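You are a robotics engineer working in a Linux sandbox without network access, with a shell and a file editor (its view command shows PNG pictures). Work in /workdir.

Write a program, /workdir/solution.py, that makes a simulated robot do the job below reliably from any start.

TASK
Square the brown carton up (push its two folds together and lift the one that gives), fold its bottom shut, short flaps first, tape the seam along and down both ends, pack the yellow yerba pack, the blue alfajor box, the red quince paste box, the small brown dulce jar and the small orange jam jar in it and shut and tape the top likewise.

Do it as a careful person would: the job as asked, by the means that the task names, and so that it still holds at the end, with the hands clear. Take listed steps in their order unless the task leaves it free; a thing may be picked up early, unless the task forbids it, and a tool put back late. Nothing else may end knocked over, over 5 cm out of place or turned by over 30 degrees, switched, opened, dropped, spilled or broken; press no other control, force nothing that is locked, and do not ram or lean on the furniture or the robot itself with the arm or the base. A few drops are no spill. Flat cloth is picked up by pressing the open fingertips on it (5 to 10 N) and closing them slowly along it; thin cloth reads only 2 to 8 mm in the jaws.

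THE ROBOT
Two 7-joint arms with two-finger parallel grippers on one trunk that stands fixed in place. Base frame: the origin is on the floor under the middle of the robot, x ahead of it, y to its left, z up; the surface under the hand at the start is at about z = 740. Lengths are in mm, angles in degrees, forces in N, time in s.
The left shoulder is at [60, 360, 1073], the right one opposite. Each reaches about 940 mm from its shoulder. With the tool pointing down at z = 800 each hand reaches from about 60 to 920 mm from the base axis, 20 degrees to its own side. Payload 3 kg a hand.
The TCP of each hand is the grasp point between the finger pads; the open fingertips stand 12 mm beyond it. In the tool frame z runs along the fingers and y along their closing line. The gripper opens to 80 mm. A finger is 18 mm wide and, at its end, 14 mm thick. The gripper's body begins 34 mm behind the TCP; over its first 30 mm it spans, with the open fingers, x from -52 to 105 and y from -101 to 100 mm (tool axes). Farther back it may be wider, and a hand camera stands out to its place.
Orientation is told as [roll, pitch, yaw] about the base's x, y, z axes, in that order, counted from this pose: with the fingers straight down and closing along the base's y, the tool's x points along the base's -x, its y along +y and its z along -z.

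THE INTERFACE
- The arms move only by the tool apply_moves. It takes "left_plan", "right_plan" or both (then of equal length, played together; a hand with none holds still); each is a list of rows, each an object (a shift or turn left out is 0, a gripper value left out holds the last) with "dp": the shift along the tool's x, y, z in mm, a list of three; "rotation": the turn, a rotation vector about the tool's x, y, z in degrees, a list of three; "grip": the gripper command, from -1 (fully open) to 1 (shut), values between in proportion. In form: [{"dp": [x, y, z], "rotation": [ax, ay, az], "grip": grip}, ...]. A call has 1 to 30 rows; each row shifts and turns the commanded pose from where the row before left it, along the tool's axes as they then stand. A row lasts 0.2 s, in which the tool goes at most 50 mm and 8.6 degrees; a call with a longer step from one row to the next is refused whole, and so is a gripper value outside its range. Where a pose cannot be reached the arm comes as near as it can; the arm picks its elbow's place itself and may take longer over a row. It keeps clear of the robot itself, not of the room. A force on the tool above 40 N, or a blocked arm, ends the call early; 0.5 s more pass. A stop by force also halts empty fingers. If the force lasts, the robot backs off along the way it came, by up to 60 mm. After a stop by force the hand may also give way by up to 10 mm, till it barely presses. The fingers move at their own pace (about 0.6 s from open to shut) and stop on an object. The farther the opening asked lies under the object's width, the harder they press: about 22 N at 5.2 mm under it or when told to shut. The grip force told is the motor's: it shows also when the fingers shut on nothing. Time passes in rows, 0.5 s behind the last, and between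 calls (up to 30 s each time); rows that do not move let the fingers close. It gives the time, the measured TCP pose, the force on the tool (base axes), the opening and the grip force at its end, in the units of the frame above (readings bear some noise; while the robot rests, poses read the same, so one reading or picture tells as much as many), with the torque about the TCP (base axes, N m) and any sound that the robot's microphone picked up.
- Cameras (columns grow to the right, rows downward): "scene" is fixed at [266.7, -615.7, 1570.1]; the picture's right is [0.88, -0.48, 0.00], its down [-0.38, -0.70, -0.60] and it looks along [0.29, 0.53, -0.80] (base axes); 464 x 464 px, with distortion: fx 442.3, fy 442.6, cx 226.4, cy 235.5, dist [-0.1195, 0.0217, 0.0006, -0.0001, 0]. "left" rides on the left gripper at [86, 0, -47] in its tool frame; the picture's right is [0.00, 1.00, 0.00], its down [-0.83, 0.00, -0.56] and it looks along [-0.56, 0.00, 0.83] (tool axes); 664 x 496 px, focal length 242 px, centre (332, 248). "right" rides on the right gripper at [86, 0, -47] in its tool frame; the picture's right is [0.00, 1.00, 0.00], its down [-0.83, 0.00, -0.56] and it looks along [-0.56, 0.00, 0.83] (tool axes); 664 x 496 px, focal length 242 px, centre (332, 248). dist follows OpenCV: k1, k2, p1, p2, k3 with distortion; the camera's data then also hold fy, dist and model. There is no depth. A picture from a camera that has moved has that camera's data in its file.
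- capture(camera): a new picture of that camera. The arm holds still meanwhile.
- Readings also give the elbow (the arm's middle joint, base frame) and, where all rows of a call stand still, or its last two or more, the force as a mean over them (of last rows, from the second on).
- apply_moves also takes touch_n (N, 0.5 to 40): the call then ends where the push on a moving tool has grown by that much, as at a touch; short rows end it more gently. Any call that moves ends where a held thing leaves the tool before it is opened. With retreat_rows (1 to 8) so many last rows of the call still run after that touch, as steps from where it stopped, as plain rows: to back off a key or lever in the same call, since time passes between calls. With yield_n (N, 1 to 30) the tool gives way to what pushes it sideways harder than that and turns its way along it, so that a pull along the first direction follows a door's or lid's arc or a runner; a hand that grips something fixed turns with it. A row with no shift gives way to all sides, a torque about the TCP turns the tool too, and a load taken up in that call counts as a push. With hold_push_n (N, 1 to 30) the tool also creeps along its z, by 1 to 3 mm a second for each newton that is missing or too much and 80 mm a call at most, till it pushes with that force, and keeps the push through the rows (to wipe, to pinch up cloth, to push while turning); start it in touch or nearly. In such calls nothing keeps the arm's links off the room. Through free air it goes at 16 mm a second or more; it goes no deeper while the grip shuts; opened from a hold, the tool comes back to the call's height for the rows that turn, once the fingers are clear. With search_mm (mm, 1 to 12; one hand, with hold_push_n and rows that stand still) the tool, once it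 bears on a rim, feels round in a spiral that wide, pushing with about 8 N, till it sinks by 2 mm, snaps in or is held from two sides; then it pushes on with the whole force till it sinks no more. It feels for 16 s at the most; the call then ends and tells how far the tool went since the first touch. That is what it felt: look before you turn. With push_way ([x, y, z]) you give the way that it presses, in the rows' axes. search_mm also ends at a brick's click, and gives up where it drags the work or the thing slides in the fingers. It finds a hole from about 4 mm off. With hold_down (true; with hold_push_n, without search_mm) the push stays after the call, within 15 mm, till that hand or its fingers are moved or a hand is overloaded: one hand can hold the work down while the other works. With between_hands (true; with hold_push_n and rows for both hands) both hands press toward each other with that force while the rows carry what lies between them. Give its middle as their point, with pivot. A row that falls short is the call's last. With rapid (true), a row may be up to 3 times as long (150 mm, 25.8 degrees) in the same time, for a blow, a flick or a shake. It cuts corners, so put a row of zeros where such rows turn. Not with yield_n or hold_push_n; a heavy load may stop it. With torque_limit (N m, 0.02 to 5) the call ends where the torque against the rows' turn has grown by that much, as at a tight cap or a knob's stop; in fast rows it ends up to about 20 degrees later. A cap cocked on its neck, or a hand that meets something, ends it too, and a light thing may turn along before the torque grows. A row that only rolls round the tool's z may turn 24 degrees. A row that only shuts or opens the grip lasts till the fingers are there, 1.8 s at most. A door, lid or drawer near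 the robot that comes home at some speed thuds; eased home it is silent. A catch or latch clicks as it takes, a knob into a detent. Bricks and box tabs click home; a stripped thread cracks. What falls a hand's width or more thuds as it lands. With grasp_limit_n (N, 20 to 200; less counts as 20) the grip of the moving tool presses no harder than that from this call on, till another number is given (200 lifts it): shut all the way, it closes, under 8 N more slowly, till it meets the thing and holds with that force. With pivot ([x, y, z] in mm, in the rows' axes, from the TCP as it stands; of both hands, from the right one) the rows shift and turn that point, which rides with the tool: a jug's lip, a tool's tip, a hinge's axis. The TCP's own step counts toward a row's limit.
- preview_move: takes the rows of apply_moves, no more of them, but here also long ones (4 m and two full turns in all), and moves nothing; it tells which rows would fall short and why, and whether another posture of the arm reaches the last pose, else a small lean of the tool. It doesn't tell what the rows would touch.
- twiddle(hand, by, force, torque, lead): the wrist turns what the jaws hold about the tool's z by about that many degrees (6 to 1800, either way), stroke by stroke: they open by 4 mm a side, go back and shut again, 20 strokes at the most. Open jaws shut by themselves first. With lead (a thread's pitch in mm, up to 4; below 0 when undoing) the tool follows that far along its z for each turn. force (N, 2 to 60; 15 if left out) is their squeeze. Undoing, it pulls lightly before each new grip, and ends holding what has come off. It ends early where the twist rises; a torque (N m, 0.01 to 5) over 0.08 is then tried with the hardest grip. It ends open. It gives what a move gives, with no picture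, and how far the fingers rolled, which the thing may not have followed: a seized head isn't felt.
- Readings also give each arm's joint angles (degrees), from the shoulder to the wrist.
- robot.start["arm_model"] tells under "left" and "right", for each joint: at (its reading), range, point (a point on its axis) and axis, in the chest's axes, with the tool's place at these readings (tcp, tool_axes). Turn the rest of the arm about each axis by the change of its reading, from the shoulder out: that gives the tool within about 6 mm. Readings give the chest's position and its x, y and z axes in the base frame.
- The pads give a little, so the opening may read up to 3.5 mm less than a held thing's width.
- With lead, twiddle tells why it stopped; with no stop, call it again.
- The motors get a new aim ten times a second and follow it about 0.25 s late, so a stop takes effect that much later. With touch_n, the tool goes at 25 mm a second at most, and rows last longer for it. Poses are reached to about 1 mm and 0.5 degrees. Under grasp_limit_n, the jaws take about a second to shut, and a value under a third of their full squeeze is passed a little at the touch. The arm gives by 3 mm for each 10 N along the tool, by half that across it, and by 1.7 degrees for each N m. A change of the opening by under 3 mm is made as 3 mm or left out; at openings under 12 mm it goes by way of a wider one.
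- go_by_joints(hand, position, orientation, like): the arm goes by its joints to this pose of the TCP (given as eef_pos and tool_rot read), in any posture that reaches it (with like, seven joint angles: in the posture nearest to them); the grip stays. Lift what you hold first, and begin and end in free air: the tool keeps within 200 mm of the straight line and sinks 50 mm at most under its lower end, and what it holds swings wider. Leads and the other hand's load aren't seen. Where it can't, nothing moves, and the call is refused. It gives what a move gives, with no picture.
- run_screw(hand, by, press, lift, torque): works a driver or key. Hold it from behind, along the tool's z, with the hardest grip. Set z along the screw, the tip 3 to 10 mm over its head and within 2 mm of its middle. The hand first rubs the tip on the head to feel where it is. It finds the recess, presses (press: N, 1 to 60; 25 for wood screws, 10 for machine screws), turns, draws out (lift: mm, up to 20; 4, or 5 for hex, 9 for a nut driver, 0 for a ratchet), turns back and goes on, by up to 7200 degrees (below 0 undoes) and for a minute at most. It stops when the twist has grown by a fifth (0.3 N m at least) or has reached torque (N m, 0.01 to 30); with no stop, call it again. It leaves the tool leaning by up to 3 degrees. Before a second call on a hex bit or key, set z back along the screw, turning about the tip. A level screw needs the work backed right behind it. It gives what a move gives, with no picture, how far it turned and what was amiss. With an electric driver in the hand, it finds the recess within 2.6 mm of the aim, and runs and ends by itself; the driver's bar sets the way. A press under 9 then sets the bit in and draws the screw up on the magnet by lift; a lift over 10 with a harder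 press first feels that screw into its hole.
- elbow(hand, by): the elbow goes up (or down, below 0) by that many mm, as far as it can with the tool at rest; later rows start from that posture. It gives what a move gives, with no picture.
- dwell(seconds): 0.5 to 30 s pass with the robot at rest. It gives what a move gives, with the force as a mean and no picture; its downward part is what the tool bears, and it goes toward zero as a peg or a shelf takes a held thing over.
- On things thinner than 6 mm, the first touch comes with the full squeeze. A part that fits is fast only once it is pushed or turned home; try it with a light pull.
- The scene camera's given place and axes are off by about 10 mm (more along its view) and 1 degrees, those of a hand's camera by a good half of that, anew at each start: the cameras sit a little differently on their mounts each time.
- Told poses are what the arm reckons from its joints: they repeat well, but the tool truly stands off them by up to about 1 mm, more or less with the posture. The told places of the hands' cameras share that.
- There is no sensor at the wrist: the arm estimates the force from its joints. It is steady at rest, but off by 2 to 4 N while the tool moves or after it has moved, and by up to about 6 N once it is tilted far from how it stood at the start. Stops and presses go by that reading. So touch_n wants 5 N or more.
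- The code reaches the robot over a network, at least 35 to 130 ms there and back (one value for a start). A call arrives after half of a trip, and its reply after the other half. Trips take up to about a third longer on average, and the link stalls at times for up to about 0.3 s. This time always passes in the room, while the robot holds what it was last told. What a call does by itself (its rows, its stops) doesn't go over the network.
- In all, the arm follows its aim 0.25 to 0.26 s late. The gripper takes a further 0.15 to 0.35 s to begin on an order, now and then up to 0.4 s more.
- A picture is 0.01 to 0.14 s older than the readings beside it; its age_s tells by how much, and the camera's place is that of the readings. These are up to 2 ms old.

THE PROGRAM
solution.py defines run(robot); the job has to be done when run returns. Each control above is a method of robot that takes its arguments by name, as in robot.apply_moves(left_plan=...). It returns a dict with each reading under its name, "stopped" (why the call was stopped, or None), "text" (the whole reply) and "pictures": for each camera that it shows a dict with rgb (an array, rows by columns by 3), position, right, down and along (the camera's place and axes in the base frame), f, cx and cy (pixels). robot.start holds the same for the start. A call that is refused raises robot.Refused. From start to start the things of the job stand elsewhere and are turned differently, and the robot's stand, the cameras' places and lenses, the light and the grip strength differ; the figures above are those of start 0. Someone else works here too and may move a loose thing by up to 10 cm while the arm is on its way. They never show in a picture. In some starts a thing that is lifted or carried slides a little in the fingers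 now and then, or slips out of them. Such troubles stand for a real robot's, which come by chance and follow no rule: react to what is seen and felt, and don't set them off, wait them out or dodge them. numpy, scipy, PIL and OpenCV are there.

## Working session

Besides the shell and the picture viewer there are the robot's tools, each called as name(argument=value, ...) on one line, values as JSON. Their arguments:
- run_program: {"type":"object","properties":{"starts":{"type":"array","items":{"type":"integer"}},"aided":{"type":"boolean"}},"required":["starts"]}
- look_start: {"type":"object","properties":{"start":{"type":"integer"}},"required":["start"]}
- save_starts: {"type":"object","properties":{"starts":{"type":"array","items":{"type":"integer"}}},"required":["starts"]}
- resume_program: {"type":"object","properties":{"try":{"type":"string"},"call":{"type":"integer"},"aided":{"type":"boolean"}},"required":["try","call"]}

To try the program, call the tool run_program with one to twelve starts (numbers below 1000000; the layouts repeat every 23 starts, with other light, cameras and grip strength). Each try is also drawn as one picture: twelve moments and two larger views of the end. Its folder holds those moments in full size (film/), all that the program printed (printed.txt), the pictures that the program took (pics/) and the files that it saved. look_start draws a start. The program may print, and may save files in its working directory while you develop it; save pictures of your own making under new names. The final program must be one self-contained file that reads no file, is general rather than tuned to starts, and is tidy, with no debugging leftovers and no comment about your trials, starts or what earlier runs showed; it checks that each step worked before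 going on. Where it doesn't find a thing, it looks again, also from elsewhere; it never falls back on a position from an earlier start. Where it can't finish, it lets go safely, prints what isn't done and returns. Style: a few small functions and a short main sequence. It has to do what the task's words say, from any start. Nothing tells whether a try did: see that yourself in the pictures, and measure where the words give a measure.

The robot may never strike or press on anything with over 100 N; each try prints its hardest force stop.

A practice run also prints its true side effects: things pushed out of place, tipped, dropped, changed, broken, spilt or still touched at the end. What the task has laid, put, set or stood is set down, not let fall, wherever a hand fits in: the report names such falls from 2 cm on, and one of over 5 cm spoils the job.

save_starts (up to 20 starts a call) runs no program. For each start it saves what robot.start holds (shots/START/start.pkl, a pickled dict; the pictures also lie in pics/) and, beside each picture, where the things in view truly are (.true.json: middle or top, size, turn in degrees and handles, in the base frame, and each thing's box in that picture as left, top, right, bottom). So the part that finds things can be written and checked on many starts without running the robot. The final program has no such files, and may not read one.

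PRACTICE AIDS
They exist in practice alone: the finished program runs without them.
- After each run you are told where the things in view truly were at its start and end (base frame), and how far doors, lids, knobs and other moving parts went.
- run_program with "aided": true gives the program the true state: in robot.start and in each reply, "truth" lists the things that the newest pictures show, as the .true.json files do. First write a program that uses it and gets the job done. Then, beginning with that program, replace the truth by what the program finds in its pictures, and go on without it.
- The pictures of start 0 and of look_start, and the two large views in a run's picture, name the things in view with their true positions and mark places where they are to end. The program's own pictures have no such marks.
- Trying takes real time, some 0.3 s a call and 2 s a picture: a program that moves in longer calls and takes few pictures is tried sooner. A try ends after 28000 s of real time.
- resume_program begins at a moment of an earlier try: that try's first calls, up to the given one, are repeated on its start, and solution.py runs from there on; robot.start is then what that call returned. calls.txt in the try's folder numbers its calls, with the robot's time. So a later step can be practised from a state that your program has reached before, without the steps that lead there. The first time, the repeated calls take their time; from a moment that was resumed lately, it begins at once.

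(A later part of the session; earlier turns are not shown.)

```bash
cd /workdir/dev; cat src/d_scene.py src/e_plans.py
```

```text
# ---------------------------------------------------------------- knowing where things are

# places of the left and the right camera for looking round: x, y, z, yaw and pitch of the hand
LOOKOUTS = [((400, 200, 1250, 0, 15), (400, -300, 1250, 0, 15)), ((580, 20, 1200, 70, 0), (560, -600, 1200, 90, 10)),
            ((580, 200, 1170, 0, 15), (500, -600, 1170, 0, 15)), ((600, 400, 1200, -90, 10), (540, -130, 1200, -70, 0)),
            ((520, 100, 1180, -40, -10), (520, -400, 1180, 10, -12)), ((380, 180, 1130, -30, -10), (380, -330, 1130, 20, -10))]


class Scene:
    """The robot's idea of the table and of what is on it."""

    def __init__(self, rig):
        self.rig, self.cameras = rig, {hand: Camera() for hand in HANDS}
        self.things = {thing.name: thing for thing in inventory()}
        self.carton, self.gun = self.things['carton'], self.things['tape gun']
        self.edge, self.top = 250, TABLE + 220      # until it is surveyed, the table counts as full
        self.held = {}                              # hand: the thing, the hand's poses at and over it, and its width

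    def others(self, *left_out):
        return [thing for thing in self.things.values() if thing.on_table and thing not in left_out]

    def blocks(self, *left_out, table=True):
        top = [block(np.eye(4), (self.edge, 1400), (-1100, 600), (600, self.top))]
        return top * table + [block(*extent) for thing in self.others(*left_out) for extent in thing.boxes()]

    def look(self, hand):
        rig, other = self.rig, other_hand(hand)
        view = View(self.cameras[hand], rig.robot.capture(camera=hand)['pictures'][hand])
        gap = rig.opening[hand] / 2
        own = [np.vstack([box((-11, 11), side * (gap + np.array([-3, 17])), [14]),
                          box((-13, 15), side * (gap + np.array([-3, 30])), [-38])]) for side in (-1, 1)]
        centres, radii = balls(other, rig.q[other], rig.load[other])
        view.mask_robot([apply(rig.pose[hand], points) for points in own + [box((-20, 0), (-100, 100), (-36, -34))]],
                        np.column_stack([centres, radii + 12]))
        return view

    def look_round(self):
        views = []
        for places in LOOKOUTS:
            poses = [place(x, y, z, yaw) @ ry(pitch) @ DOWN @ shift(-86, 0, 47) for x, y, z, yaw, pitch in places]
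            self.rig.travel([(40, {hand: [pose] for hand, pose in zip(HANDS, poses)})], self.blocks())
            views += [self.look(hand) for hand in HANDS]
        return views

    def survey(self):
        self.rig.grip(HANDS, 80)
        views = self.look_round()
        calibrate(views, list(self.cameras.values()))
        lines = box(range(120, 600, 2), range(-700, 300, 20), [TABLE]).reshape(240, -1, 3)
        pale = sum(pick(view.likeness('pale'), view.project(lines)) for view in views).mean(1)
        self.edge = 126 + 2 * int(np.argmax(pale[6:] - pale[:-6]))
        for thing in self.things.values():
            self.find(thing, views)
        self.top = TABLE

    def watch(self, thing, hands=HANDS, turn=0):
        """Pictures of a thing from above and from the side of each hand."""
        x, y, z = thing.middle()
        wide, height, plan = thing is self.carton, max(2 * z - TABLE + 90, TABLE + 320), {}
        for hand in hands:
            yaw = {'left': -110, 'right': 70}[hand] * wide + turn
            poses = [place(x, y, height, yaw + aside) @ shift(-60 - 170 * wide - back) @ ry(-15 * wide) @ DOWN
                     for back in (0, 100) for aside in (0, 20, -20, 40, -40, 60, -60)]
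            plan[hand] = [next((pose for pose in poses if margin_of(hand, [pose], self.blocks()) > 12), poses[0])]
        self.approach([(40, plan)], 80)
        return [self.look(hand) for hand in hands]

    def spot(self, thing, views, anywhere):
        """Fits a thing to the views, leaving out what other things hide."""
        for view in views:
            def distance(item): return norm(item.middle() - view.pose[:3, 3])
            screens = [other for other in self.others(thing) if other.middle()[2] > TABLE + 12
                       and (anywhere or distance(other) < distance(thing))]
            view.hidden = view.robot | view.cover([apply(frame, box(*spans)) for other in screens for frame, *spans in other.boxes()])
        area = box(range(self.edge - 20, self.edge + 780, 6), range(-950, 450, 6), [0])[:, :2] if anywhere else None
        guess = np.eye(4) if thing.pose is None else thing.pose
        pose, shape, quality = locate(views, thing.colour, thing.model, guess, thing.shape, area, thing.turn)
        return pose if thing.turn else shift(*pose[:3, 3]), shape, quality

    def find(self, thing, views=None, hands=HANDS):
        """Brings a thing's place and shape up to date, looking again from elsewhere if need be. Returns the views."""
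        for attempt in range(4):
            if attempt or not views:
                views = self.look_round() if thing.pose is None or attempt == 3 else self.watch(thing, hands, (0, 30, -30)[attempt])
            found = [] if thing.pose is None else [self.spot(thing, views, False)]
            if not found or found[0][2] < 0.6:
                found.append(self.spot(thing, views, True))
            pose, shape, quality = max(found, key=lambda result: result[2])
            if quality > (0.25 if thing.name == 'leaflet' else 0.45):
                thing.pose, thing.shape, thing.on_table = pose, shape, True
                return views
        raise Trouble(f'the {thing.name} is not to be found')

    def expect(self, pose=None, model=None, shape=None):
        """Looks for the carton as a step should have left it. Returns the views."""
        carton = self.carton
        before = carton.pose, carton.model, carton.shape
        carton.pose, carton.model, carton.shape = (old if new is None else new for old, new in zip(before, (pose, model, shape)))
        try:
            return self.find(carton)
        except Trouble:
            carton.pose, carton.model, carton.shape = before
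            raise

    def approach(self, strokes, opening, *touched, kept=(), then=()):
        """Takes the hands round everything to where the strokes begin; empty ones are set to the opening."""
        empty = [hand for hand in joined(strokes) if hand not in (*kept, *self.held)]
        if empty:
            self.rig.grip(empty, opening)
        self.rig.travel(strokes, self.blocks(), self.blocks(*touched), kept, then)

    def reach(self, strokes, opening):
        """Approaches the carton, and makes sure that it has not been moved meanwhile."""
        carton, seen = self.carton, self.carton.pose
        self.approach(strokes, opening, carton)
        views = [self.look(hand) for hand in HANDS]
        pose, _, quality = self.spot(carton, views, False)
        if quality < 0.4:
            pose, _, quality = self.spot(carton, views, True)
        if quality > 0.4 and apart(pose, seen) > 12:
            self.find(carton)
            require(apart(carton.pose, seen) < 8, 'the carton has been moved')
            self.approach(strokes, opening, carton)

    def choose_site(self, places, costs, tasks, spheres, slide=None):
        """The best of the places (x, y, yaw) for tasks made in the carton's frame: clear of all things, and in reach."""
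        def margins(site):
            if slide is not None:
                gaps = [least_gap(swept([blend(self.carton.pose, site, f)], slide), things) for f in np.linspace(0, 1, 9)]
                yield 30 + 3 * (min(gaps) - min(gaps[0], 10))
            for k, strokes in enumerate(list(tasks)):       # the task that turned a place down last is tried first
                tasks.insert(0, tasks.pop(k))
                yield 1.5 * best_courses(at(site, strokes), everything)[0] + 3

        things, everything = self.blocks(self.carton, table=False) + BODY[1:], self.blocks(self.carton)
        spheres = np.vstack([spheres] + [swept(poses, HAND_BALLS) for task in tasks for poses in joined(task).values()])
        sites = [place(x, y, TABLE, yaw) for x, y, yaw in places]
        hopes = np.array([min(least_gap(swept([site], spheres), things), 30) for site in sites]) - costs
        best, chosen = -999, None
        for k in np.argsort(-hopes):
            value = hopes[k]
            for margin in margins(sites[k]) if value > best else ():
                value = min(value, margin - costs[k])
                if value <= best:
                    break
            if value > best:
                best, chosen = value, sites[k]
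        return chosen


# ---------------------------------------------------------------- strokes, mostly in the carton's frame

def skin(parts):
    """Balls without size all over convex parts."""
    points = [a + (b - a) * f for corners in parts for a in corners[::2] for b in corners[1::2] for f in np.linspace(0, 1, 9)]
    return np.insert(np.unique(np.round(np.array(points) / 10) * 10, axis=0), 3, 0, 1)


def drag_strokes(start, end):
    """The open right fingertips press on the flat carton and draw it along."""
    way = [blend(start, end, f) @ shift(0, -80, 18.5) @ DOWN for f in np.linspace(0, 1, 5)]
    return [(25, {'right': [raised(way[0], 90), raised(way[0], 20)]}), (4, {'right': way[:1]}), (12, {'right': way[1:]}),
            (40, {'right': [raised(way[-1], 90)]})]


def slid(angle):
    return 60 * (1 - cos(min(angle, 90)))


def stop_pose(angle, gap=0, up=0):
    """The edges of both left fingertips against the fold that stays on the table."""
    lean = max(3, angle - 58)
    return shift(0, 120 - slid(angle) + gap, 1.9 + 22 * sin(lean) + up) @ rx(-lean) @ rz(-90) @ DOWN @ shift(9, 0, -12)


def straddle(angle, gap=0, up=0):
    """The outer finger of the open right hand behind the fold that rises, the inner one over the wall next to it."""
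    press = np.interp(angle, (45, 75, 90, 110, 150), (0.5, 3, 5, 4, -1))
    height = 160 * sin(max(angle, 2)) + 3.5 - press + up
    return shift(0, -120 - slid(angle) - 160 * cos(angle) - gap, height) @ rx(8) @ DOWN @ shift(0, 40, -12)


def squaring_strokes(start):
    """Both folds are pushed together and one is lifted; then the right hand takes it past square, so that it stays."""
    def both(*stations): return {'left': [stop_pose(*s) for s in stations], 'right': [straddle(*s) for s in stations]}
    push = [(a, np.interp(a, (0, 2, 6, 15, 30, 60), (-1, -7, -8, -5, -3, 0))) for a in (0, 2, 6, 15, 30, 45, 60, 75, 85, 93)]
    return at(shift(0, slid(start)), [
        (25, both((start, 12, 100), (start, 12, 14))), (5, both((start, 12), *(s for s in push if s[0] >= start))),
        (20, {'left': [stop_pose(93, 25, 25), stop_pose(80, 70, 130), stop_pose(70, 150, 230)]}),
        (6, {'right': [straddle(a) for a in (100, 110, 122)]}), (2.5, {'right': [straddle(a) for a in (127, 132)]}),
        (8, {'right': [straddle(a, 0, 2.5) for a in (120, 110, 100, 90)] + [straddle(80, 0, 8), straddle(75, 10, 12)]}),
        (40, {'right': [straddle(75, 10, 110)]})])


def turning_strokes(start, end, size, contact, roll, turn):
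    """The fingertips of both hands clamp a box of this size, carry it while turning it about y, and set it down."""
    def clamp(*stations):
        frames = [blend(start, end, f) @ shift(*apply(shift(0, 0, z) @ ry(turn * f), (0, 0, contact))) for f, z, _ in stations]
        return pair(frames, [shift(0, size[1] / 2 + gap + 9 * abs(sin(lean))) @ ry(roll + turn * f) @ rx(lean - 90) @ rz(90)
                             @ DOWN @ shift(0, 0, -12) for f, _, gap in stations for lean in [14 * cos(roll + turn * f)]])
    first, top, last = size[2] / 2, np.hypot(size[0], size[2]) / 2 + 15, size[0 if turn == 90 else 2] / 2
    near, away, press = clamp((0, first, 22)), clamp((1, last - 1, 22)), -4.5
    return [(40, {hand: [raised(near[hand][0], 130), *near[hand]] for hand in HANDS}), (8, clamp((0, first, 6))),
            (3, clamp((0, first, press))), (15, clamp((0, top, press))),
            (20, clamp(*((f, top, press) for f in np.linspace(0, 1, 13)), (1, last + 8, press))),
            (3, clamp((1, last - 1, press))), (6, away), (40, {hand: [raised(away[hand][0], 130)] for hand in HANDS})]


def standing_up_strokes(tube, angle, end):
    start = tube @ shift(0, -115 * cos(angle) / sin(angle))
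    return turning_strokes(start, end @ rz(-90), (260, 247, 167), 32, -45, 90)


def flipping_strokes():
    return turning_strokes(np.eye(4), np.eye(4), (247, 167, 184), 25, -180, 180)


def shifting_strokes(start, end, diagonal=1, camera=0):
    """The open fingers of both hands close in on two opposite corners, and slide the shut carton along."""
    def cage(*stations):
        return {hand: [blend(start, end, f) @ rz(yaw) @ place(123.5 * diagonal, 83.5, BOTTOM_UP - 10 + up, 90 - 45 * diagonal)
                       @ place(gap - 31, 0, 0, camera + yaw) @ DOWN for f, gap, up in stations] for hand, yaw in zip(HANDS, (0, 180))}
    return [(25, cage((0, 25, 100), (0, 25, 0))), (6, cage((0, 1.5, 0))),
            (12, cage(*((f, 1.5, 0) for f in np.linspace(0, 1, 9)))), (20, cage((1, 25, 0), (1, 25, 100)))]


def sliding_strokes(start, end, height, camera):
    """The left hand pinches a standing long flap and slides the carton along."""
    way = [blend(start, end, f) @ shift(0, 81.75, height + 62) @ rz(camera) @ DOWN for f in np.linspace(0, 1, 9)]
    return [(20, {'left': [raised(way[0], 70), way[0]]}), (15, {'left': way[1:]}), (30, {'left': [raised(way[-1], 70)]})]


def on_flap(half, hinge, r, angle, across=0):
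    """A point on the outside of the flap that is hinged at y = half and folded in by the angle."""
    return shift(across, half, hinge) @ rx(angle) @ shift(0, 2, r) @ rx(-angle)


def end_push(r, angle, lean, camera, height, across):
    """The inner finger of the open hand on a short flap; y points to that end, and the camera to x = camera."""
    return on_flap(121.5, height - 2, r, angle, across) @ rx(-lean) @ shift(0, 50, 11) @ rz(90 + 90 * camera) @ DOWN


def bridge(angle):
    """The outer finger of the open hand on a short top flap, the other one reaching over the middle."""
    return on_flap(121.5, UPRIGHT - 2, 70 + max(angle, 0) / 30, angle, -50) @ shift(0, -41 - angle / 15) @ ry(6) @ DOWN @ shift(8, 0, -11)


def side_push(r, angle, height, lean):
    """Both fingertips on the left long flap."""
    edge = np.interp(angle, (30, 90), (9, -7))
    return on_flap(81.75, height + 2, r, angle) @ rx(-lean) @ rz(-90) @ DOWN @ shift(edge, 0, -11)


def bottom_ends_strokes():
    """The short bottom flaps go far in, so that they stay down by themselves."""
    way = [end_push(*s, 1, BOTTOM_UP, -10) for s in ((60, -30, 30), (55, 0, 30), (55, 30, 30), (48, 50, 30), (48, 70, 30),
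                                                     (48, 90, 30), (45, 120, 30), (42, 130, 25), (38, 140, 20), (35, 150, 15))]
    return [(25, pair(rz(-90), [raised(way[0], 110), way[0]])), (6, pair(rz(-90), way[1:])),
            (10, pair(rz(-90), way[-2:4:-1] + [shift(0, 30, 110) @ way[3]]))]


def bottom_sides_strokes():
    way = [side_push(r, a, BOTTOM_UP, 30) for r, a in ((60, -30), (55, 0), (55, 30), (52, 60), (48, 80), (48, 91))]
    return [(25, pair(np.eye(4), [raised(way[0], 90), way[0]])), (7, pair(np.eye(4), way[1:])),
            (12, pair(np.eye(4), way[-2:1:-1] + [shift(0, 50, 90) @ way[2]]))]


def spreading_strokes():
    """Fingertips inside the long top flaps bend them outwards."""
    def inside(angle):
        return shift(0, 81.75, UPRIGHT + 2) @ rx(-angle) @ shift(0, -2, 58) @ rx(angle - 18) @ rz(-90) @ DOWN @ shift(-9, 0, -12)
    return [(20, pair(np.eye(4), [shift(0, 80, 90) @ inside(-12), raised(inside(-12), 50), inside(-12)])),
            (7, pair(np.eye(4), [inside(a) for a in np.linspace(0, 68, 6)])),
            (15, pair(np.eye(4), [inside(34), inside(5), raised(inside(5), 90)]))]


def top_ends_strokes():
    """The left hand folds the far short flap and comes down on the near one, which the right hand folds and leaves."""
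    stations = ((-18, -18, 66, -8), (0, 0, 66, -8), (20, 20, 64, -3), (40, 40, 60, 2), (40, 70, 52, 8), (40, 97, 45, 12),
                (65, 97, 45, 12), (88, 97, 45, 12))
    plan = {'left': [rz(-90) @ bridge(far) for far, *_ in stations],
            'right': [rz(90) @ end_push(r, near, lean, -1, UPRIGHT, -12) for _, near, r, lean in stations]}
    return [(20, {hand: [raised(poses[0], 70), poses[0]] for hand, poses in plan.items()}), (7, part(plan, 1)),
            (10, {'right': [shift(*d) @ plan['right'][-1] for d in ((-10, -5, 30), (-20, -55, 75), (-20, -150, 115))]})]


def top_sides_strokes():
    """The right long flap takes the short ones over from the left hand, which then folds the other long flap.

    The fingertips rub down the flaps as they push, which keeps the carton from sliding away.
    """
    def pushes(lean, *stations): return [side_push(r, angle, UPRIGHT, lean) for r, angle in stations]
    def back(lean): return pushes(lean, (48, 70), (48, 50), (48, 30)) + [shift(0, 60, 100) @ side_push(58, 20, UPRIGHT, lean)]
    fold = (72, -50), (75, -30), (72, -10), (66, 10), (61, 30), (58, 45), (54, 70), (48, 89)
    right, left, held = [rz(180) @ pose for pose in pushes(42, *fold)], pushes(25, *fold), rz(-90) @ bridge(88)
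    return [(25, {'right': [shift(0, -20, 90) @ right[0], right[0]]}), (8, {'right': right[1:6]}),
            (12, {'left': [shift(0, 10, 50) @ held, shift(0, 80, 130) @ held, raised(left[0], 90)]}), (8, {'right': right[6:]}),
            (8, {'left': left}), (12, {'left': back(25), 'right': [rz(180) @ pose for pose in back(42)]})]


# the hand leans so that the handle lies against its camera; the roll's weight would turn the gun in the fingers otherwise
GUN_GRASP = shift(-38, -17, 29) @ ry(-19) @ DOWN
GUN_BALLS = np.array([(-138, -17, 29, 20), (-100, -17, 29, 20), (35, 9, 29, 60), (95, -20, 29, 42), (135, -42, 29, 36)], float)


def taping_strokes(height, press=0, longer=0):
    """The gun's roller goes up the far end, along the seam and down the near end, where the blade cuts the tape.

    On the ends the aim goes ever deeper, because the handle gives way in the fingers. The open left fingertips
    hold both long flaps down: first ahead of the gun and then, having let it by, behind it.
    """
    def gun(*stations):
        return {'right': [shift(x, 0, height + 3.75 + z) @ ry(90 - tilt) @ rx(90) @ shift(-141.5 - longer, 50.5, -29) @ GUN_GRASP
                          for x, z, tilt in stations]}

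    def hold(*stations): return {'left': [shift(x, y, height + z) @ DOWN for x, y, z in stations]}
    return [*at(shift(-90, -150, 30), [(25, gun((150, 40, 0)))]), (25, hold((-80, 0, 100), (-80, 0, 70))), (8, hold((-80, 0, 7.75))),
            (20, gun((150, 40, 0), (150, -42, 0))), (6, gun((126 - press, -42, 0), (118 - press, -6, 0))),
            (5, gun((118, 5, 0), (117, 21, 0), (108, 21, 0))), (1.5, gun((108, 2, 0))),
            (8, hold((-80, 0, 7.75))), (8, gun((102, 9.5, 0), (40, 9.5, 0))),
            (20, hold((-80, 0, 55), (-80, 0, 100), (-60, 190, 110))), (10, gun((-90, 8.5, 30), (-112, 5, 55))),
            (25, hold((60, 190, 110), (60, 50, 60), (60, 0, 35))), (8, hold((60, 0, 7.75))),
            (5, gun((-124, 5, 62), (-140, 3, 65), (-138, -8, 65))), (6, gun((-122, -12, 65), (-114, -40, 65))),
            (4, gun((-113, -42, 45))), (10, gun((-165, -40, 42), (-175, 30, 42))), (20, hold((60, 0, 35), (40, 60, 100)))]


# where each good is let down (x, tilt); how it may be held (y, pitch, side); how the shut fingers then shove it
# (x, z, tilt), and how far they open to press it against the end
BOX_HOLDS = ((-8, 12, -1), (-8, 12, 1), (0, 25, -1), (0, 25, 1))
PACKING = {'yerba pack': ((-38, -22), BOX_HOLDS, ((0, 46, 0), (-12, 46, -8)), 80),
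           'alfajor box': ((24, 10), BOX_HOLDS, ((-24, 52, -10), (14, 46, 0)), 70),
           'quince box': ((-24, -10), BOX_HOLDS, ((10, 41, 0), (-12, 41, 0)), 0),
           'dulce jar': ((15, 0), ((30, 25, -1), (-30, -5, 1)), (), 0),
           'jam jar': ((15, 0), ((-30, -5, -1), (30, 25, 1)), (), 0)}
GRIP_DEPTH = 5


def slot(x, z, tilt, y, pitch, side):
    """The left hand in the carton, closing along it, with its camera to the side and the fingers swung to x by the tilt."""
    return shift(x, y * side, z) @ ry(-tilt) @ rz(-90 * side) @ ry(pitch) @ DOWN


def packing_strokes(name, hold):
    (x, tilt), (_, _, width, height) = PACKING[name][0], GOODS[name]
    z = 3.5 + (height - GRIP_DEPTH) * cos(tilt) + width / 2 * abs(sin(tilt))
    return [(20, {'left': [slot(0, 290, 0, *hold), slot(0, 120, 0, *hold), slot(x, z + 14, tilt, *hold)]}),
            (3, {'left': [slot(x, z - 4, tilt, *hold)]}), (15, {'left': [slot(x / 2, height + 40, 0, *hold)]}),
            (30, {'left': [slot(0, 120, 0, *hold), slot(0, 270, 0, 0, 18, hold[2])]})]


def shoving_strokes(name, side):
    behind, against = PACKING[name][2]
    way = [slot(*station, -8, 12, side) for station in ((behind[0], GOODS[name][3] + 30, behind[2]), behind, against)]
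    return [(10, {'left': way[:2]}), (5, {'left': way[2:]})]
```

```bash
cd /workdir/dev; cat src/f_steps.py
```

```text
# ---------------------------------------------------------------- the steps

def scatter(xs, ys, yaws):
    return np.random.default_rng(0).uniform(*np.array([xs, ys, yaws]).T, (1200, 3))


def easiest(scene, choices):
    """Of several ways to work on the carton, the strokes that leave the arms and the hands most room."""
    def room(strokes):
        hands = np.vstack([swept(poses, HAND_BALLS) for poses in joined(strokes).values()])
        return min(best_courses(strokes, blocks)[0], least_gap(hands, blocks))
    blocks = scene.blocks(scene.carton)
    return max(choices, key=room)


def squaring_site(scene):
    """Where the flat carton can be opened and taken up; the place where it lies is preferred."""
    here = np.array([*scene.carton.pose[:2, 3], heading(scene.carton.pose)])
    places = np.vstack([here, scatter((max(scene.edge + 70, 420), 700), (-330, -50), (-30, 30))])
    costs = 0.03 * norm((places - here) * [1, 1, 3]) + 8 * (np.arange(len(places)) > 0) + 0.1 * np.maximum(510 - places[:, 0], 0)
    tube = shift(0, -slid(90))
    room = np.vstack([swept([shift(0, -slid(a))], skin(tube_parts(a)[:1])) for a in (2, 135)])
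    return scene.choose_site(places, costs, [squaring_strokes(0), standing_up_strokes(tube, 80, tube @ rz(90))[:4]], room,
                             skin(tube_parts(2)[:1]))


def make_room(scene):
    for _ in range(3):
        site = squaring_site(scene)
        if apart(site, scene.carton.pose) < 8:
            return
        strokes = drag_strokes(scene.carton.pose, site)
        scene.reach(strokes, 80)
        scene.rig.follow(strokes)
        scene.expect(site)


def square(scene):
    rig, carton = scene.rig, scene.carton
    scene.expect()
    if carton.shape[0] < 10:
        make_room(scene)
    if carton.shape[0] < 68:
        start = carton.shape[0] * (carton.shape[0] > 10)
        strokes = at(carton.pose, squaring_strokes(start))
        scene.reach(strokes, 80)
        rig.grip(['left'], 50)
        rig.follow(strokes[:4])
        rig.move(strokes[4][1], strokes[4][0], touch_n=8)
        rig.follow(strokes[5:])
        scene.expect(carton.pose @ shift(0, slid(start) - slid(90)), shape=(80,))
    require(68 <= carton.shape[0] < 110, 'the carton has not stayed square')


def carry(scene, strokes, opening):
    rig = scene.rig
    scene.reach(strokes, opening)
    rig.follow(strokes[:2])
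    free = rig.force['left'] - rig.force['right']
    rig.follow(strokes[2:3])
    require(norm(rig.force['left'] - rig.force['right'] - free) > 6, 'the hands do not hold the carton')
    rig.follow(strokes[3:])


def stand_up(scene):
    carton = scene.carton
    places = scatter((max(scene.edge + 100, 450), 650), (-260, -80), (70, 100))
    costs = 0.03 * norm((places - [530, -170, 85]) * [1, 1, 3]) + 0.3 * np.maximum(scene.edge + 135 - places[:, 0], 0)
    tasks = [standing_up_strokes(rz(-90), 90, np.eye(4))[4:], bottom_ends_strokes()]
    site = scene.choose_site(places, costs, tasks, np.array([[0, 0, z, 150] for z in (30, 130)]))
    carry(scene, standing_up_strokes(carton.pose, carton.shape[0], site), 70)
    scene.expect(site, standing(BOTTOM_UP), (0, 0, 0, 0))


def edge_contrast(views, pose, yaw):
    """The step in brightness where the free edge of a short bottom flap lies once it is folded in."""
    flaps = [pose @ rz(yaw) @ shift(0, 122, BOTTOM_UP - 3) @ rx(angle) for angle in range(70, 111, 2)]
    points = np.array([apply(flap, box(range(-40, 41, 10), [0], (75, 87))) for flap in flaps])
    light = np.log([pick(view.smooth, view.project(points)).sum(-1) + 0.03 for view in views])
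    return np.median(light[..., ::2] - light[..., 1::2], -1).min(0).max()


def fold_bottom_ends(scene):
    carton = scene.carton
    strokes = at(carton.pose, bottom_ends_strokes())
    scene.reach(strokes, 80)
    scene.rig.follow(strokes)
    views = scene.expect(shape=(0, 0, 86, 86))
    require(all(edge_contrast(views, carton.pose, yaw) > 0.25 for yaw in (-90, 90)), 'a short bottom flap has not stayed down')
    carton.shape = *carton.shape[:2], 86, 86


def working_site(scene, height):
    """Where the upper flaps can be worked; the seam points at the right shoulder, which keeps the arms apart."""
    def bearing(places): return np.degrees(np.arctan2(places[:, 1] - SHOULDER[1], places[:, 0] - SHOULDER[0]))
    carton = scene.carton
    places = scatter((max(scene.edge + 102, 390), max(scene.edge + 140, 590)), (-300, -40), (-12, 22))
    places[:, 2] += bearing(places)
    places[0] = *carton.pose[:2, 3], heading(carton.pose)
    costs = 0.02 * norm(places[:, :2] - [520, -160]) + 0.15 * np.maximum(scene.edge + 145 - places[:, 0], 0)
    costs += 0.03 * np.maximum(places[:, 2] - bearing(places) - 5, 0) ** 2 + 4 * (np.arange(len(places)) > 0)
    tasks = [taping_strokes(height)]
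    if height == BOTTOM_UP:
        tasks, flaps = tasks + [bottom_sides_strokes()], (0, 0, 0, 0)
    else:
        sides, flaps = top_sides_strokes(), (-70, -70, 0, 0)
        tasks += [spreading_strokes(), top_ends_strokes() + sides[2:5:2], sides[:2],
                  *(packing_strokes(name, PACKING[name][1][0]) for name in GOODS)]
        grasps = [block(thing.pose, (-35, 35), (-108, 108), (0, 300)) for thing in scene.others() if thing.name in list(GOODS)[:3]]
        walls = skin([box((-126, 126), (-128, 128), [100])])
        costs -= [min(least_gap(swept([place(x, y, TABLE, yaw)], walls), grasps), 0) / 2 for x, y, yaw in places]
    guns = swept([pose @ inv(GUN_GRASP) for pose in joined(tasks[0])['right']], GUN_BALLS)
    room = np.vstack([guns, skin(standing(UPRIGHT)(*flaps))])
    return scene.choose_site(places, costs, tasks, room, skin(carton.model(*carton.shape)[:1]))


def slide(scene, height):
    rig, carton = scene.rig, scene.carton
    site = working_site(scene, height)
    if apart(site, carton.pose) < 8:
        return
    strokes = easiest(scene, [sliding_strokes(carton.pose, site, height, camera) for camera in (0, 180)])
    scene.reach(strokes, 45)
    rig.follow(strokes[:1])
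    rig.grip(['left'], 0, 20)
    rig.follow(strokes[1:2])
    rig.grip(['left'], 30)
    rig.follow(strokes[2:])
    scene.expect(site)
    require(apart(carton.pose, site) < 30, 'the carton has not followed the hand')


def fold_bottom_sides(scene):
    strokes = at(scene.carton.pose, bottom_sides_strokes())
    scene.reach(strokes, 50)
    scene.rig.follow(strokes)
    scene.expect(shape=(53, 53, 88, 88))
    require(min(scene.carton.shape[:2]) > 35, 'a long bottom flap has not stayed folded')


def hover(scene, thing, hand, choose, opening, then=()):
    """Brings a hand over a thing and makes sure that it is still there. Returns the chosen poses: over it, at it, ..."""
    thing.on_table = True
    for _ in range(5):
        (poses, *details), seen = choose(), thing.pose
        errand = [(40, {hand: poses})], opening, *scene.others(scene.things['leaflet'])
        scene.approach(*errand, then=then)
        scene.find(thing, [scene.look(hand)], [hand])
        if apart(thing.pose, seen) < 15:
            if apart(scene.rig.pose[hand], poses[0]) > 10:
                scene.approach(*errand, then=then)
            return [thing.pose @ inv(seen) @ pose for pose in poses], *details
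    raise Trouble(f'the {thing.name} is not where it was seen')


def pick_up(scene, thing, hand, poses, width, body, limit):
    """Follows the poses, and shuts the fingers on the thing at the last but one."""
    rig, (grasp, lift) = scene.rig, inv(thing.pose) @ poses[-2:]
    rig.feel({hand: poses[:-1]}, 8)
    rig.grip([hand], 0, limit)
    require(abs(rig.opening[hand] - width) < 6, f'the fingers have missed the {thing.name}')
    scene.held[hand], rig.load[hand] = (thing, [grasp, lift], rig.opening[hand]), [swept([inv(grasp)], body)]
    thing.home, thing.on_table = thing.pose if thing.home is None else thing.home, False
    rig.move({hand: [raised(poses[-2], 10), poses[-1]]}, 20)


def release(scene, hand):
    rig = scene.rig
    rig.grip([hand], rig.opening[hand] + (10 if hand == 'left' else 35))
    scene.held.pop(hand)
    rig.load[hand] = ()


def put_back(scene, hand):
    """Sets the held thing down at its home."""
    rig, (thing, poses, _) = scene.rig, scene.held[hand]
    grasp, lift = thing.home @ poses
    rig.travel([(20, {hand: [lift, grasp]})], scene.blocks())
    rig.feel({hand: [raised(grasp, 22)]}, 8)
    rig.move({hand: [raised(grasp, -8)]}, 4, touch_n=6)
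    rig.grip([hand], rig.opening[hand] + 10)
    rig.grip([hand], 0, 20)                     # straightens what has twisted in the fingers
    release(scene, hand)
    thing.pose, thing.home, thing.on_table = thing.home, None, True
    rig.move({hand: [raised(grasp, 55), lift]}, 25)


def fetch_gun(scene, height):
    def choose():
        grasp = gun.pose @ GUN_GRASP
        return [[gun.pose @ shift(-45, -17, 160) @ DOWN, raised(grasp, 60), grasp, shift(40, -25, 115) @ grasp]]
    gun, then = scene.gun, at(scene.carton.pose, taping_strokes(height))
    pick_up(scene, gun, 'right', *hover(scene, gun, 'right', choose, 55, then), 21, GUN_BALLS, 200)


def tape_shares(views, pose, height):
    """How much of the seam, and of the way down the near and the far end, is redder than the card on both sides."""
    def redder(view, line):
        rgb = pick(view.smooth, view.project(apply(pose, line[:, None] + box([0], (-44, 0, 44), [0])))) + 0.01
        red = np.log(rgb[..., 0] / rgb[..., 1])
        return red[:, 1] - red[:, ::2].max(1) > 0.05

    ends = [box([x], [0], range(height - 30, height - 3, 2)) for x in (-124, 124)]
    lines = zip([box(range(-114, 115, 3), [0], [height + 4]), *ends], ((0, 0, 1), (-1, 0, 0), (1, 0, 0)))
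    return [np.mean(np.any([redder(view, line) for view in views
                            if (apply(inv(pose), view.pose[:3, 3]) - line[0]) @ normal > 0], 0)) for line, normal in lines]


def lay_tape(scene, height):
    """One strip; the left hand keeps the flaps down and the carton in its place."""
    rig, carton = scene.rig, scene.carton
    strokes = at(carton.pose, taping_strokes(height))
    scene.reach(strokes, 80)
    rig.follow(strokes[1:3])
    require(any('rip' in rig.follow(at(carton.pose, taping_strokes(height, press)[3:5])) for press in (0, 5, 10)),
            'the tape does not stick')
    rig.follow(strokes[5:6])
    rig.move(strokes[6][1], strokes[6][0], touch_n=7)
    longer = rig.pose['right'][2, 3] - strokes[6][1]['right'][0][2, 3] - 9.5     # the touch tells how the gun is held
    rig.follow(at(carton.pose, taping_strokes(height, longer=longer))[7:])
    carton.shape = 90, 90, 90, 90


def tape(scene, height):
    if 'right' not in scene.held:
        fetch_gun(scene, height)
    lay_tape(scene, height)
    put_back(scene, 'right')
    views = scene.expect()
    require(min(scene.carton.shape[:2]) > 78, 'the tape does not hold the flaps shut')
    seam, *ends = tape_shares(views, scene.carton.pose, height)
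    require(seam > 0.93 and min(ends) > 0.7, 'the tape does not run along the seam and down both ends')


def shift_for_flip(scene):
    carton = scene.carton
    places = scatter((max(scene.edge + 102, 420), max(scene.edge + 150, 600)), (-260, -100), (-10, 20))
    places[0] = *carton.pose[:2, 3], heading(carton.pose)
    costs = 0.02 * norm(places[:, :2] - places[0, :2]) + 0.15 * np.maximum(scene.edge + 145 - places[:, 0], 0)
    walls, centre = skin(carton.model(*carton.shape)[:1]), shift(0, 0, BOTTOM_UP / 2)
    room = swept([raised(centre, 78) @ ry(turn) @ inv(centre) for turn in range(0, 181, 30)], walls)
    site = scene.choose_site(places, costs + 4 * (np.arange(len(places)) > 0), [flipping_strokes()], room, walls)
    if apart(site, carton.pose) > 8:
        strokes = easiest(scene, [shifting_strokes(carton.pose, site, diagonal, camera) for diagonal in (1, -1) for camera in (0, 180)])
        scene.reach(strokes, 80)
        scene.rig.follow(strokes)
        scene.expect(site)
        require(apart(carton.pose, site) < 30, 'the carton has not followed the hands')


def flip(scene):
    carton = scene.carton
    carry(scene, at(carton.pose, flipping_strokes()), 50)
    views = scene.expect(None, standing(UPRIGHT), (0, 0, 0, 0))
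    if tape_shares(views, carton.pose, BOTTOM_UP)[0] > 0.7:
        carton.model, carton.shape = standing(BOTTOM_UP), (90, 90, 90, 90)
        raise Trouble('the carton is still bottom up')


def spread(scene):
    strokes = at(scene.carton.pose, spreading_strokes())
    scene.reach(strokes, 50)
    scene.rig.follow(strokes)
    scene.expect(shape=(-32, -32, 0, 0))
    require(max(scene.carton.shape[:2]) < -20, 'a long top flap has not stayed out of the way')


def hand_round(width):
    """The balls of a hand that is opened round something of this width."""
    fingers = [(0, side * (width / 2 + 15), z, 10) for side in (-1, 1) for z in (3, -15)]
    return np.vstack([HAND_BALLS[HAND_BALLS[:, 2] < -20], fingers])


def choose_grasp(scene, thing):
    """The best way to take a good so that it can be packed: the hand's poses, the hold for the carton, and if it is easy."""
    _, length, width, height = GOODS[thing.name]
    hand, found = hand_round(width), []
    for rank, hold in enumerate(PACKING[thing.name][1]):
        inside = best_courses(at(scene.carton.pose, packing_strokes(thing.name, hold)), [])[0]
        for yaw in range(0, 360, 180 if length > width else 20):
            for lean in range(-30, 31, 6):
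                z = TRAY_FLOOR + height - GRIP_DEPTH - abs(lean) / 4
                grasp = thing.pose @ place(0, 0, z, yaw) @ rx(lean) @ ry(hold[1]) @ DOWN
                poses = [grasp @ shift(0, 0, -75), grasp, shift(-20, 10, 110) @ grasp]
                room = 10 + 2 * least_gap(swept(poses[:2], hand), scene.blocks(thing, scene.things['tray']))
                found.append((min(inside, room, 20), abs(lean) / 2 + 1.5 * rank, poses, hold, room > 6 and abs(lean) <= 12))
    best, chosen = -999, None
    for hope, cost, poses, hold, easy in sorted(found, key=lambda f: f[1] - f[0]):
        margin = margin_of('left', poses) if hope - cost > best else -999
        if min(hope, margin) - cost > best:
            best, chosen = min(hope, margin) - cost, (poses, hold, easy and margin > 6)
    return chosen


def take(scene, thing):
    """Picks a good up with the left hand. Returns the hold for the carton."""
    _, length, width, height = GOODS[thing.name]
    poses, hold, _ = hover(scene, thing, 'left', lambda: choose_grasp(scene, thing), width + 18)
    body = np.array([(side * (length - width) / 2, 0, TRAY_FLOOR + height / 2, 40) for side in (-1, 0, 1)])
    pick_up(scene, thing, 'left', poses, width - 2, body, 20)
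    return hold


def move_aside(scene, jar, thing):
    """Sets a jar on a spot of the tray that has room for it and the hand, far from the thing."""
    def merit(home):
        hand = swept(home @ scene.held['left'][1], hand_round(GOODS[jar.name][2]))
        gap = least_gap(np.vstack([hand, [*home[:2, 3], TABLE + 40, 30]]), scene.blocks(tray, table=False))
        return 10 * min(gap, 25) + norm(home[:3, 3] - thing.pose[:3, 3])

    tray = scene.things['tray']
    take(scene, jar)
    jar.home = max((shift(*spot) for spot in apply(tray.pose, box(range(-55, 56, 10), range(-105, 106, 10), [0]))), key=merit)
    put_back(scene, 'left')


def draw_in(scene, thing):
    """Draws a good towards the middle of the tray, as far as the way is free."""
    rig, tray, (_, length, width, _) = scene.rig, scene.things['tray'], GOODS[thing.name]
    poses, *_ = hover(scene, thing, 'left', lambda: choose_grasp(scene, thing), width + 26)
    body, way = skin([box((-length / 2, length / 2), (-width / 2 - 15, width / 2 + 15), [30])]), np.eye(4)
    for share in np.linspace(0.1, 1, 10):
        farther = shift(*share * (tray.middle() - thing.middle())[:2])
        if least_gap(swept([farther @ thing.pose], body), scene.blocks(thing, tray, table=False)) < 3:
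            break
        way = farther
    rig.feel({'left': poses[:2]}, 8)
    rig.grip(['left'], 0, 20)
    rig.move({'left': [raised(poses[1], 5), raised(way @ poses[1], 5), way @ poses[1]]}, 10)
    rig.grip(['left'], width + 26)
    rig.move({'left': [way @ poses[0]]}, 18)
    thing.pose = way @ thing.pose


def clear_the_way(scene, thing):
    """While a good is hard to take, the jars next to it are moved aside, and then it is drawn in."""
    jars = [jar for jar in scene.others(thing) if 'jar' in jar.name and norm(jar.middle() - thing.middle()) < 110]
    for jar in sorted(jars, key=lambda jar: -jar.middle()[1]):
        if not choose_grasp(scene, thing)[2]:
            move_aside(scene, jar, thing)
    if not choose_grasp(scene, thing)[2] and 40 < norm((thing.middle() - scene.things['tray'].middle())[:2]) < 160:
        draw_in(scene, thing)


def seen_inside(view, pose, name):
    """How well the best patch in the carton shows the top of this good."""
    colour, length, width, height = GOODS[name]
    xs, colour = (range(-100, 101, 5), colour) if length > width else (range(-20, 46, 5), 'shaded ' + colour)
    patches = box(xs, range(-60, 61, 5), [3.5 + height])[:, None] + drum(0, 0, min(width / 2 - 8, 14), [0])
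    return pick(view.likeness(colour), view.project(apply(pose, patches))).mean(1).max()


def is_packed(scene, name):
    scene.rig.grip(['left'], 80)
    views = [scene.look(hand) for hand in HANDS]
    scene.find(scene.carton, views)
    return seen_inside(views[0], scene.carton.pose, name) > 0.58


def pack(scene, name):
    rig, carton, thing = scene.rig, scene.carton, scene.things[name]
    if not thing.on_table:                      # it has left the fingers in an earlier attempt, perhaps in the carton
        scene.approach(at(carton.pose, [(30, {'left': [slot(0, 270, 0, 0, 18, -1)]})]), 80)
        if is_packed(scene, name):
            return
    clear_the_way(scene, thing)
    hold = take(scene, thing)
    strokes = at(carton.pose, packing_strokes(name, hold))
    scene.approach(strokes, None, carton)
    rig.feel(strokes[0][1], 10, 15)
    rig.move(strokes[1][1], 3, touch_n=6)
    require(rig.opening['left'] > GOODS[name][2] - 10, f'the {name} has left the fingers')
    release(scene, 'left')
    rig.move({'left': [rig.aim['left'] @ shift(0, 0, -25)]}, 15)
    rig.follow(strokes[2:3])
    if PACKING[name][2]:
        rig.grip(['left'], 0)
        rig.follow(at(carton.pose, shoving_strokes(name, hold[2])))
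        for share in (0.5, 1, 0.5):
            rig.grip(['left'], share * PACKING[name][3])
    rig.follow(strokes[3:])
    require(is_packed(scene, name), f'the {name} is not in the carton')


def fold_top(scene):
    rig, carton = scene.rig, scene.carton
    scene.expect()
    ends, sides = at(carton.pose, top_ends_strokes()), at(carton.pose, top_sides_strokes())
    scene.reach(ends + sides[2:5:2], 80)
    rig.follow(ends)
    scene.approach([(20, {'left': [rig.aim['left']]})] + sides, 50, carton, kept=['left'])
    rig.follow(sides[:4])
    rig.grip(['left'], 50)
    rig.follow(sides[4:])
    scene.expect(shape=(50, 50, 60, 60))
    require(min(carton.shape[:2]) > 25, 'a long top flap has not stayed folded')


STEPS = [('look round', Scene.survey), ('square the carton', square), ('stand it bottom up', stand_up),
         ('fold the short bottom flaps', fold_bottom_ends), ('slide it round', slide, BOTTOM_UP),
         ('fold the long bottom flaps', fold_bottom_sides), ('tape the bottom', tape, BOTTOM_UP),
         ('set it straight', shift_for_flip), ('turn it upright', flip),
         ('slide it into reach', slide, UPRIGHT), ('open the top', spread),
         *((f'pack the {name}', pack, name) for name in GOODS), ('shut the top', fold_top),
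         ('tape the top', tape, UPRIGHT)]


def let_go(scene):
    """Puts back what the hands still hold, and takes them up from the work."""
    rig = scene.rig
    rig.rest(1)
    for hand in HANDS:
        if hand in scene.held and rig.opening[hand] < scene.held[hand][2] - 6:
            release(scene, hand)
        if hand not in scene.held:
            rig.grip([hand], max(rig.opening[hand], 30))
            rig.move({hand: [rig.pose[hand] @ shift(0, 0, -20)]}, 10)
    for hand in HANDS:
        rig.nudge([hand], (0, 0, np.clip(TABLE + 300 - rig.pose[hand][2, 3], 0, 200)), step=15)
    for hand in list(scene.held):
        put_back(scene, hand)


def succeeds(scene, name, step, *details):
    """Tries a step up to four times, with a new look at the carton after each failure."""
    for attempt in range(4):
        try:
            if attempt and scene.carton.on_table:
                scene.expect()
            step(scene, *details)
            return True
        except Trouble as trouble:
            print(f'Trying to {name}: {trouble}.')
        try:
            let_go(scene)
        except Trouble as trouble:
            print(f'Letting go: {trouble}.')
    return False


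def run(robot):
    scene = Scene(Rig(robot))
    for k, step in enumerate(STEPS):
        if not succeeds(scene, *step):
            print('Not done:', ', '.join(name for name, *_ in STEPS[k:]))
            return
    print('The carton is packed and taped.')
```

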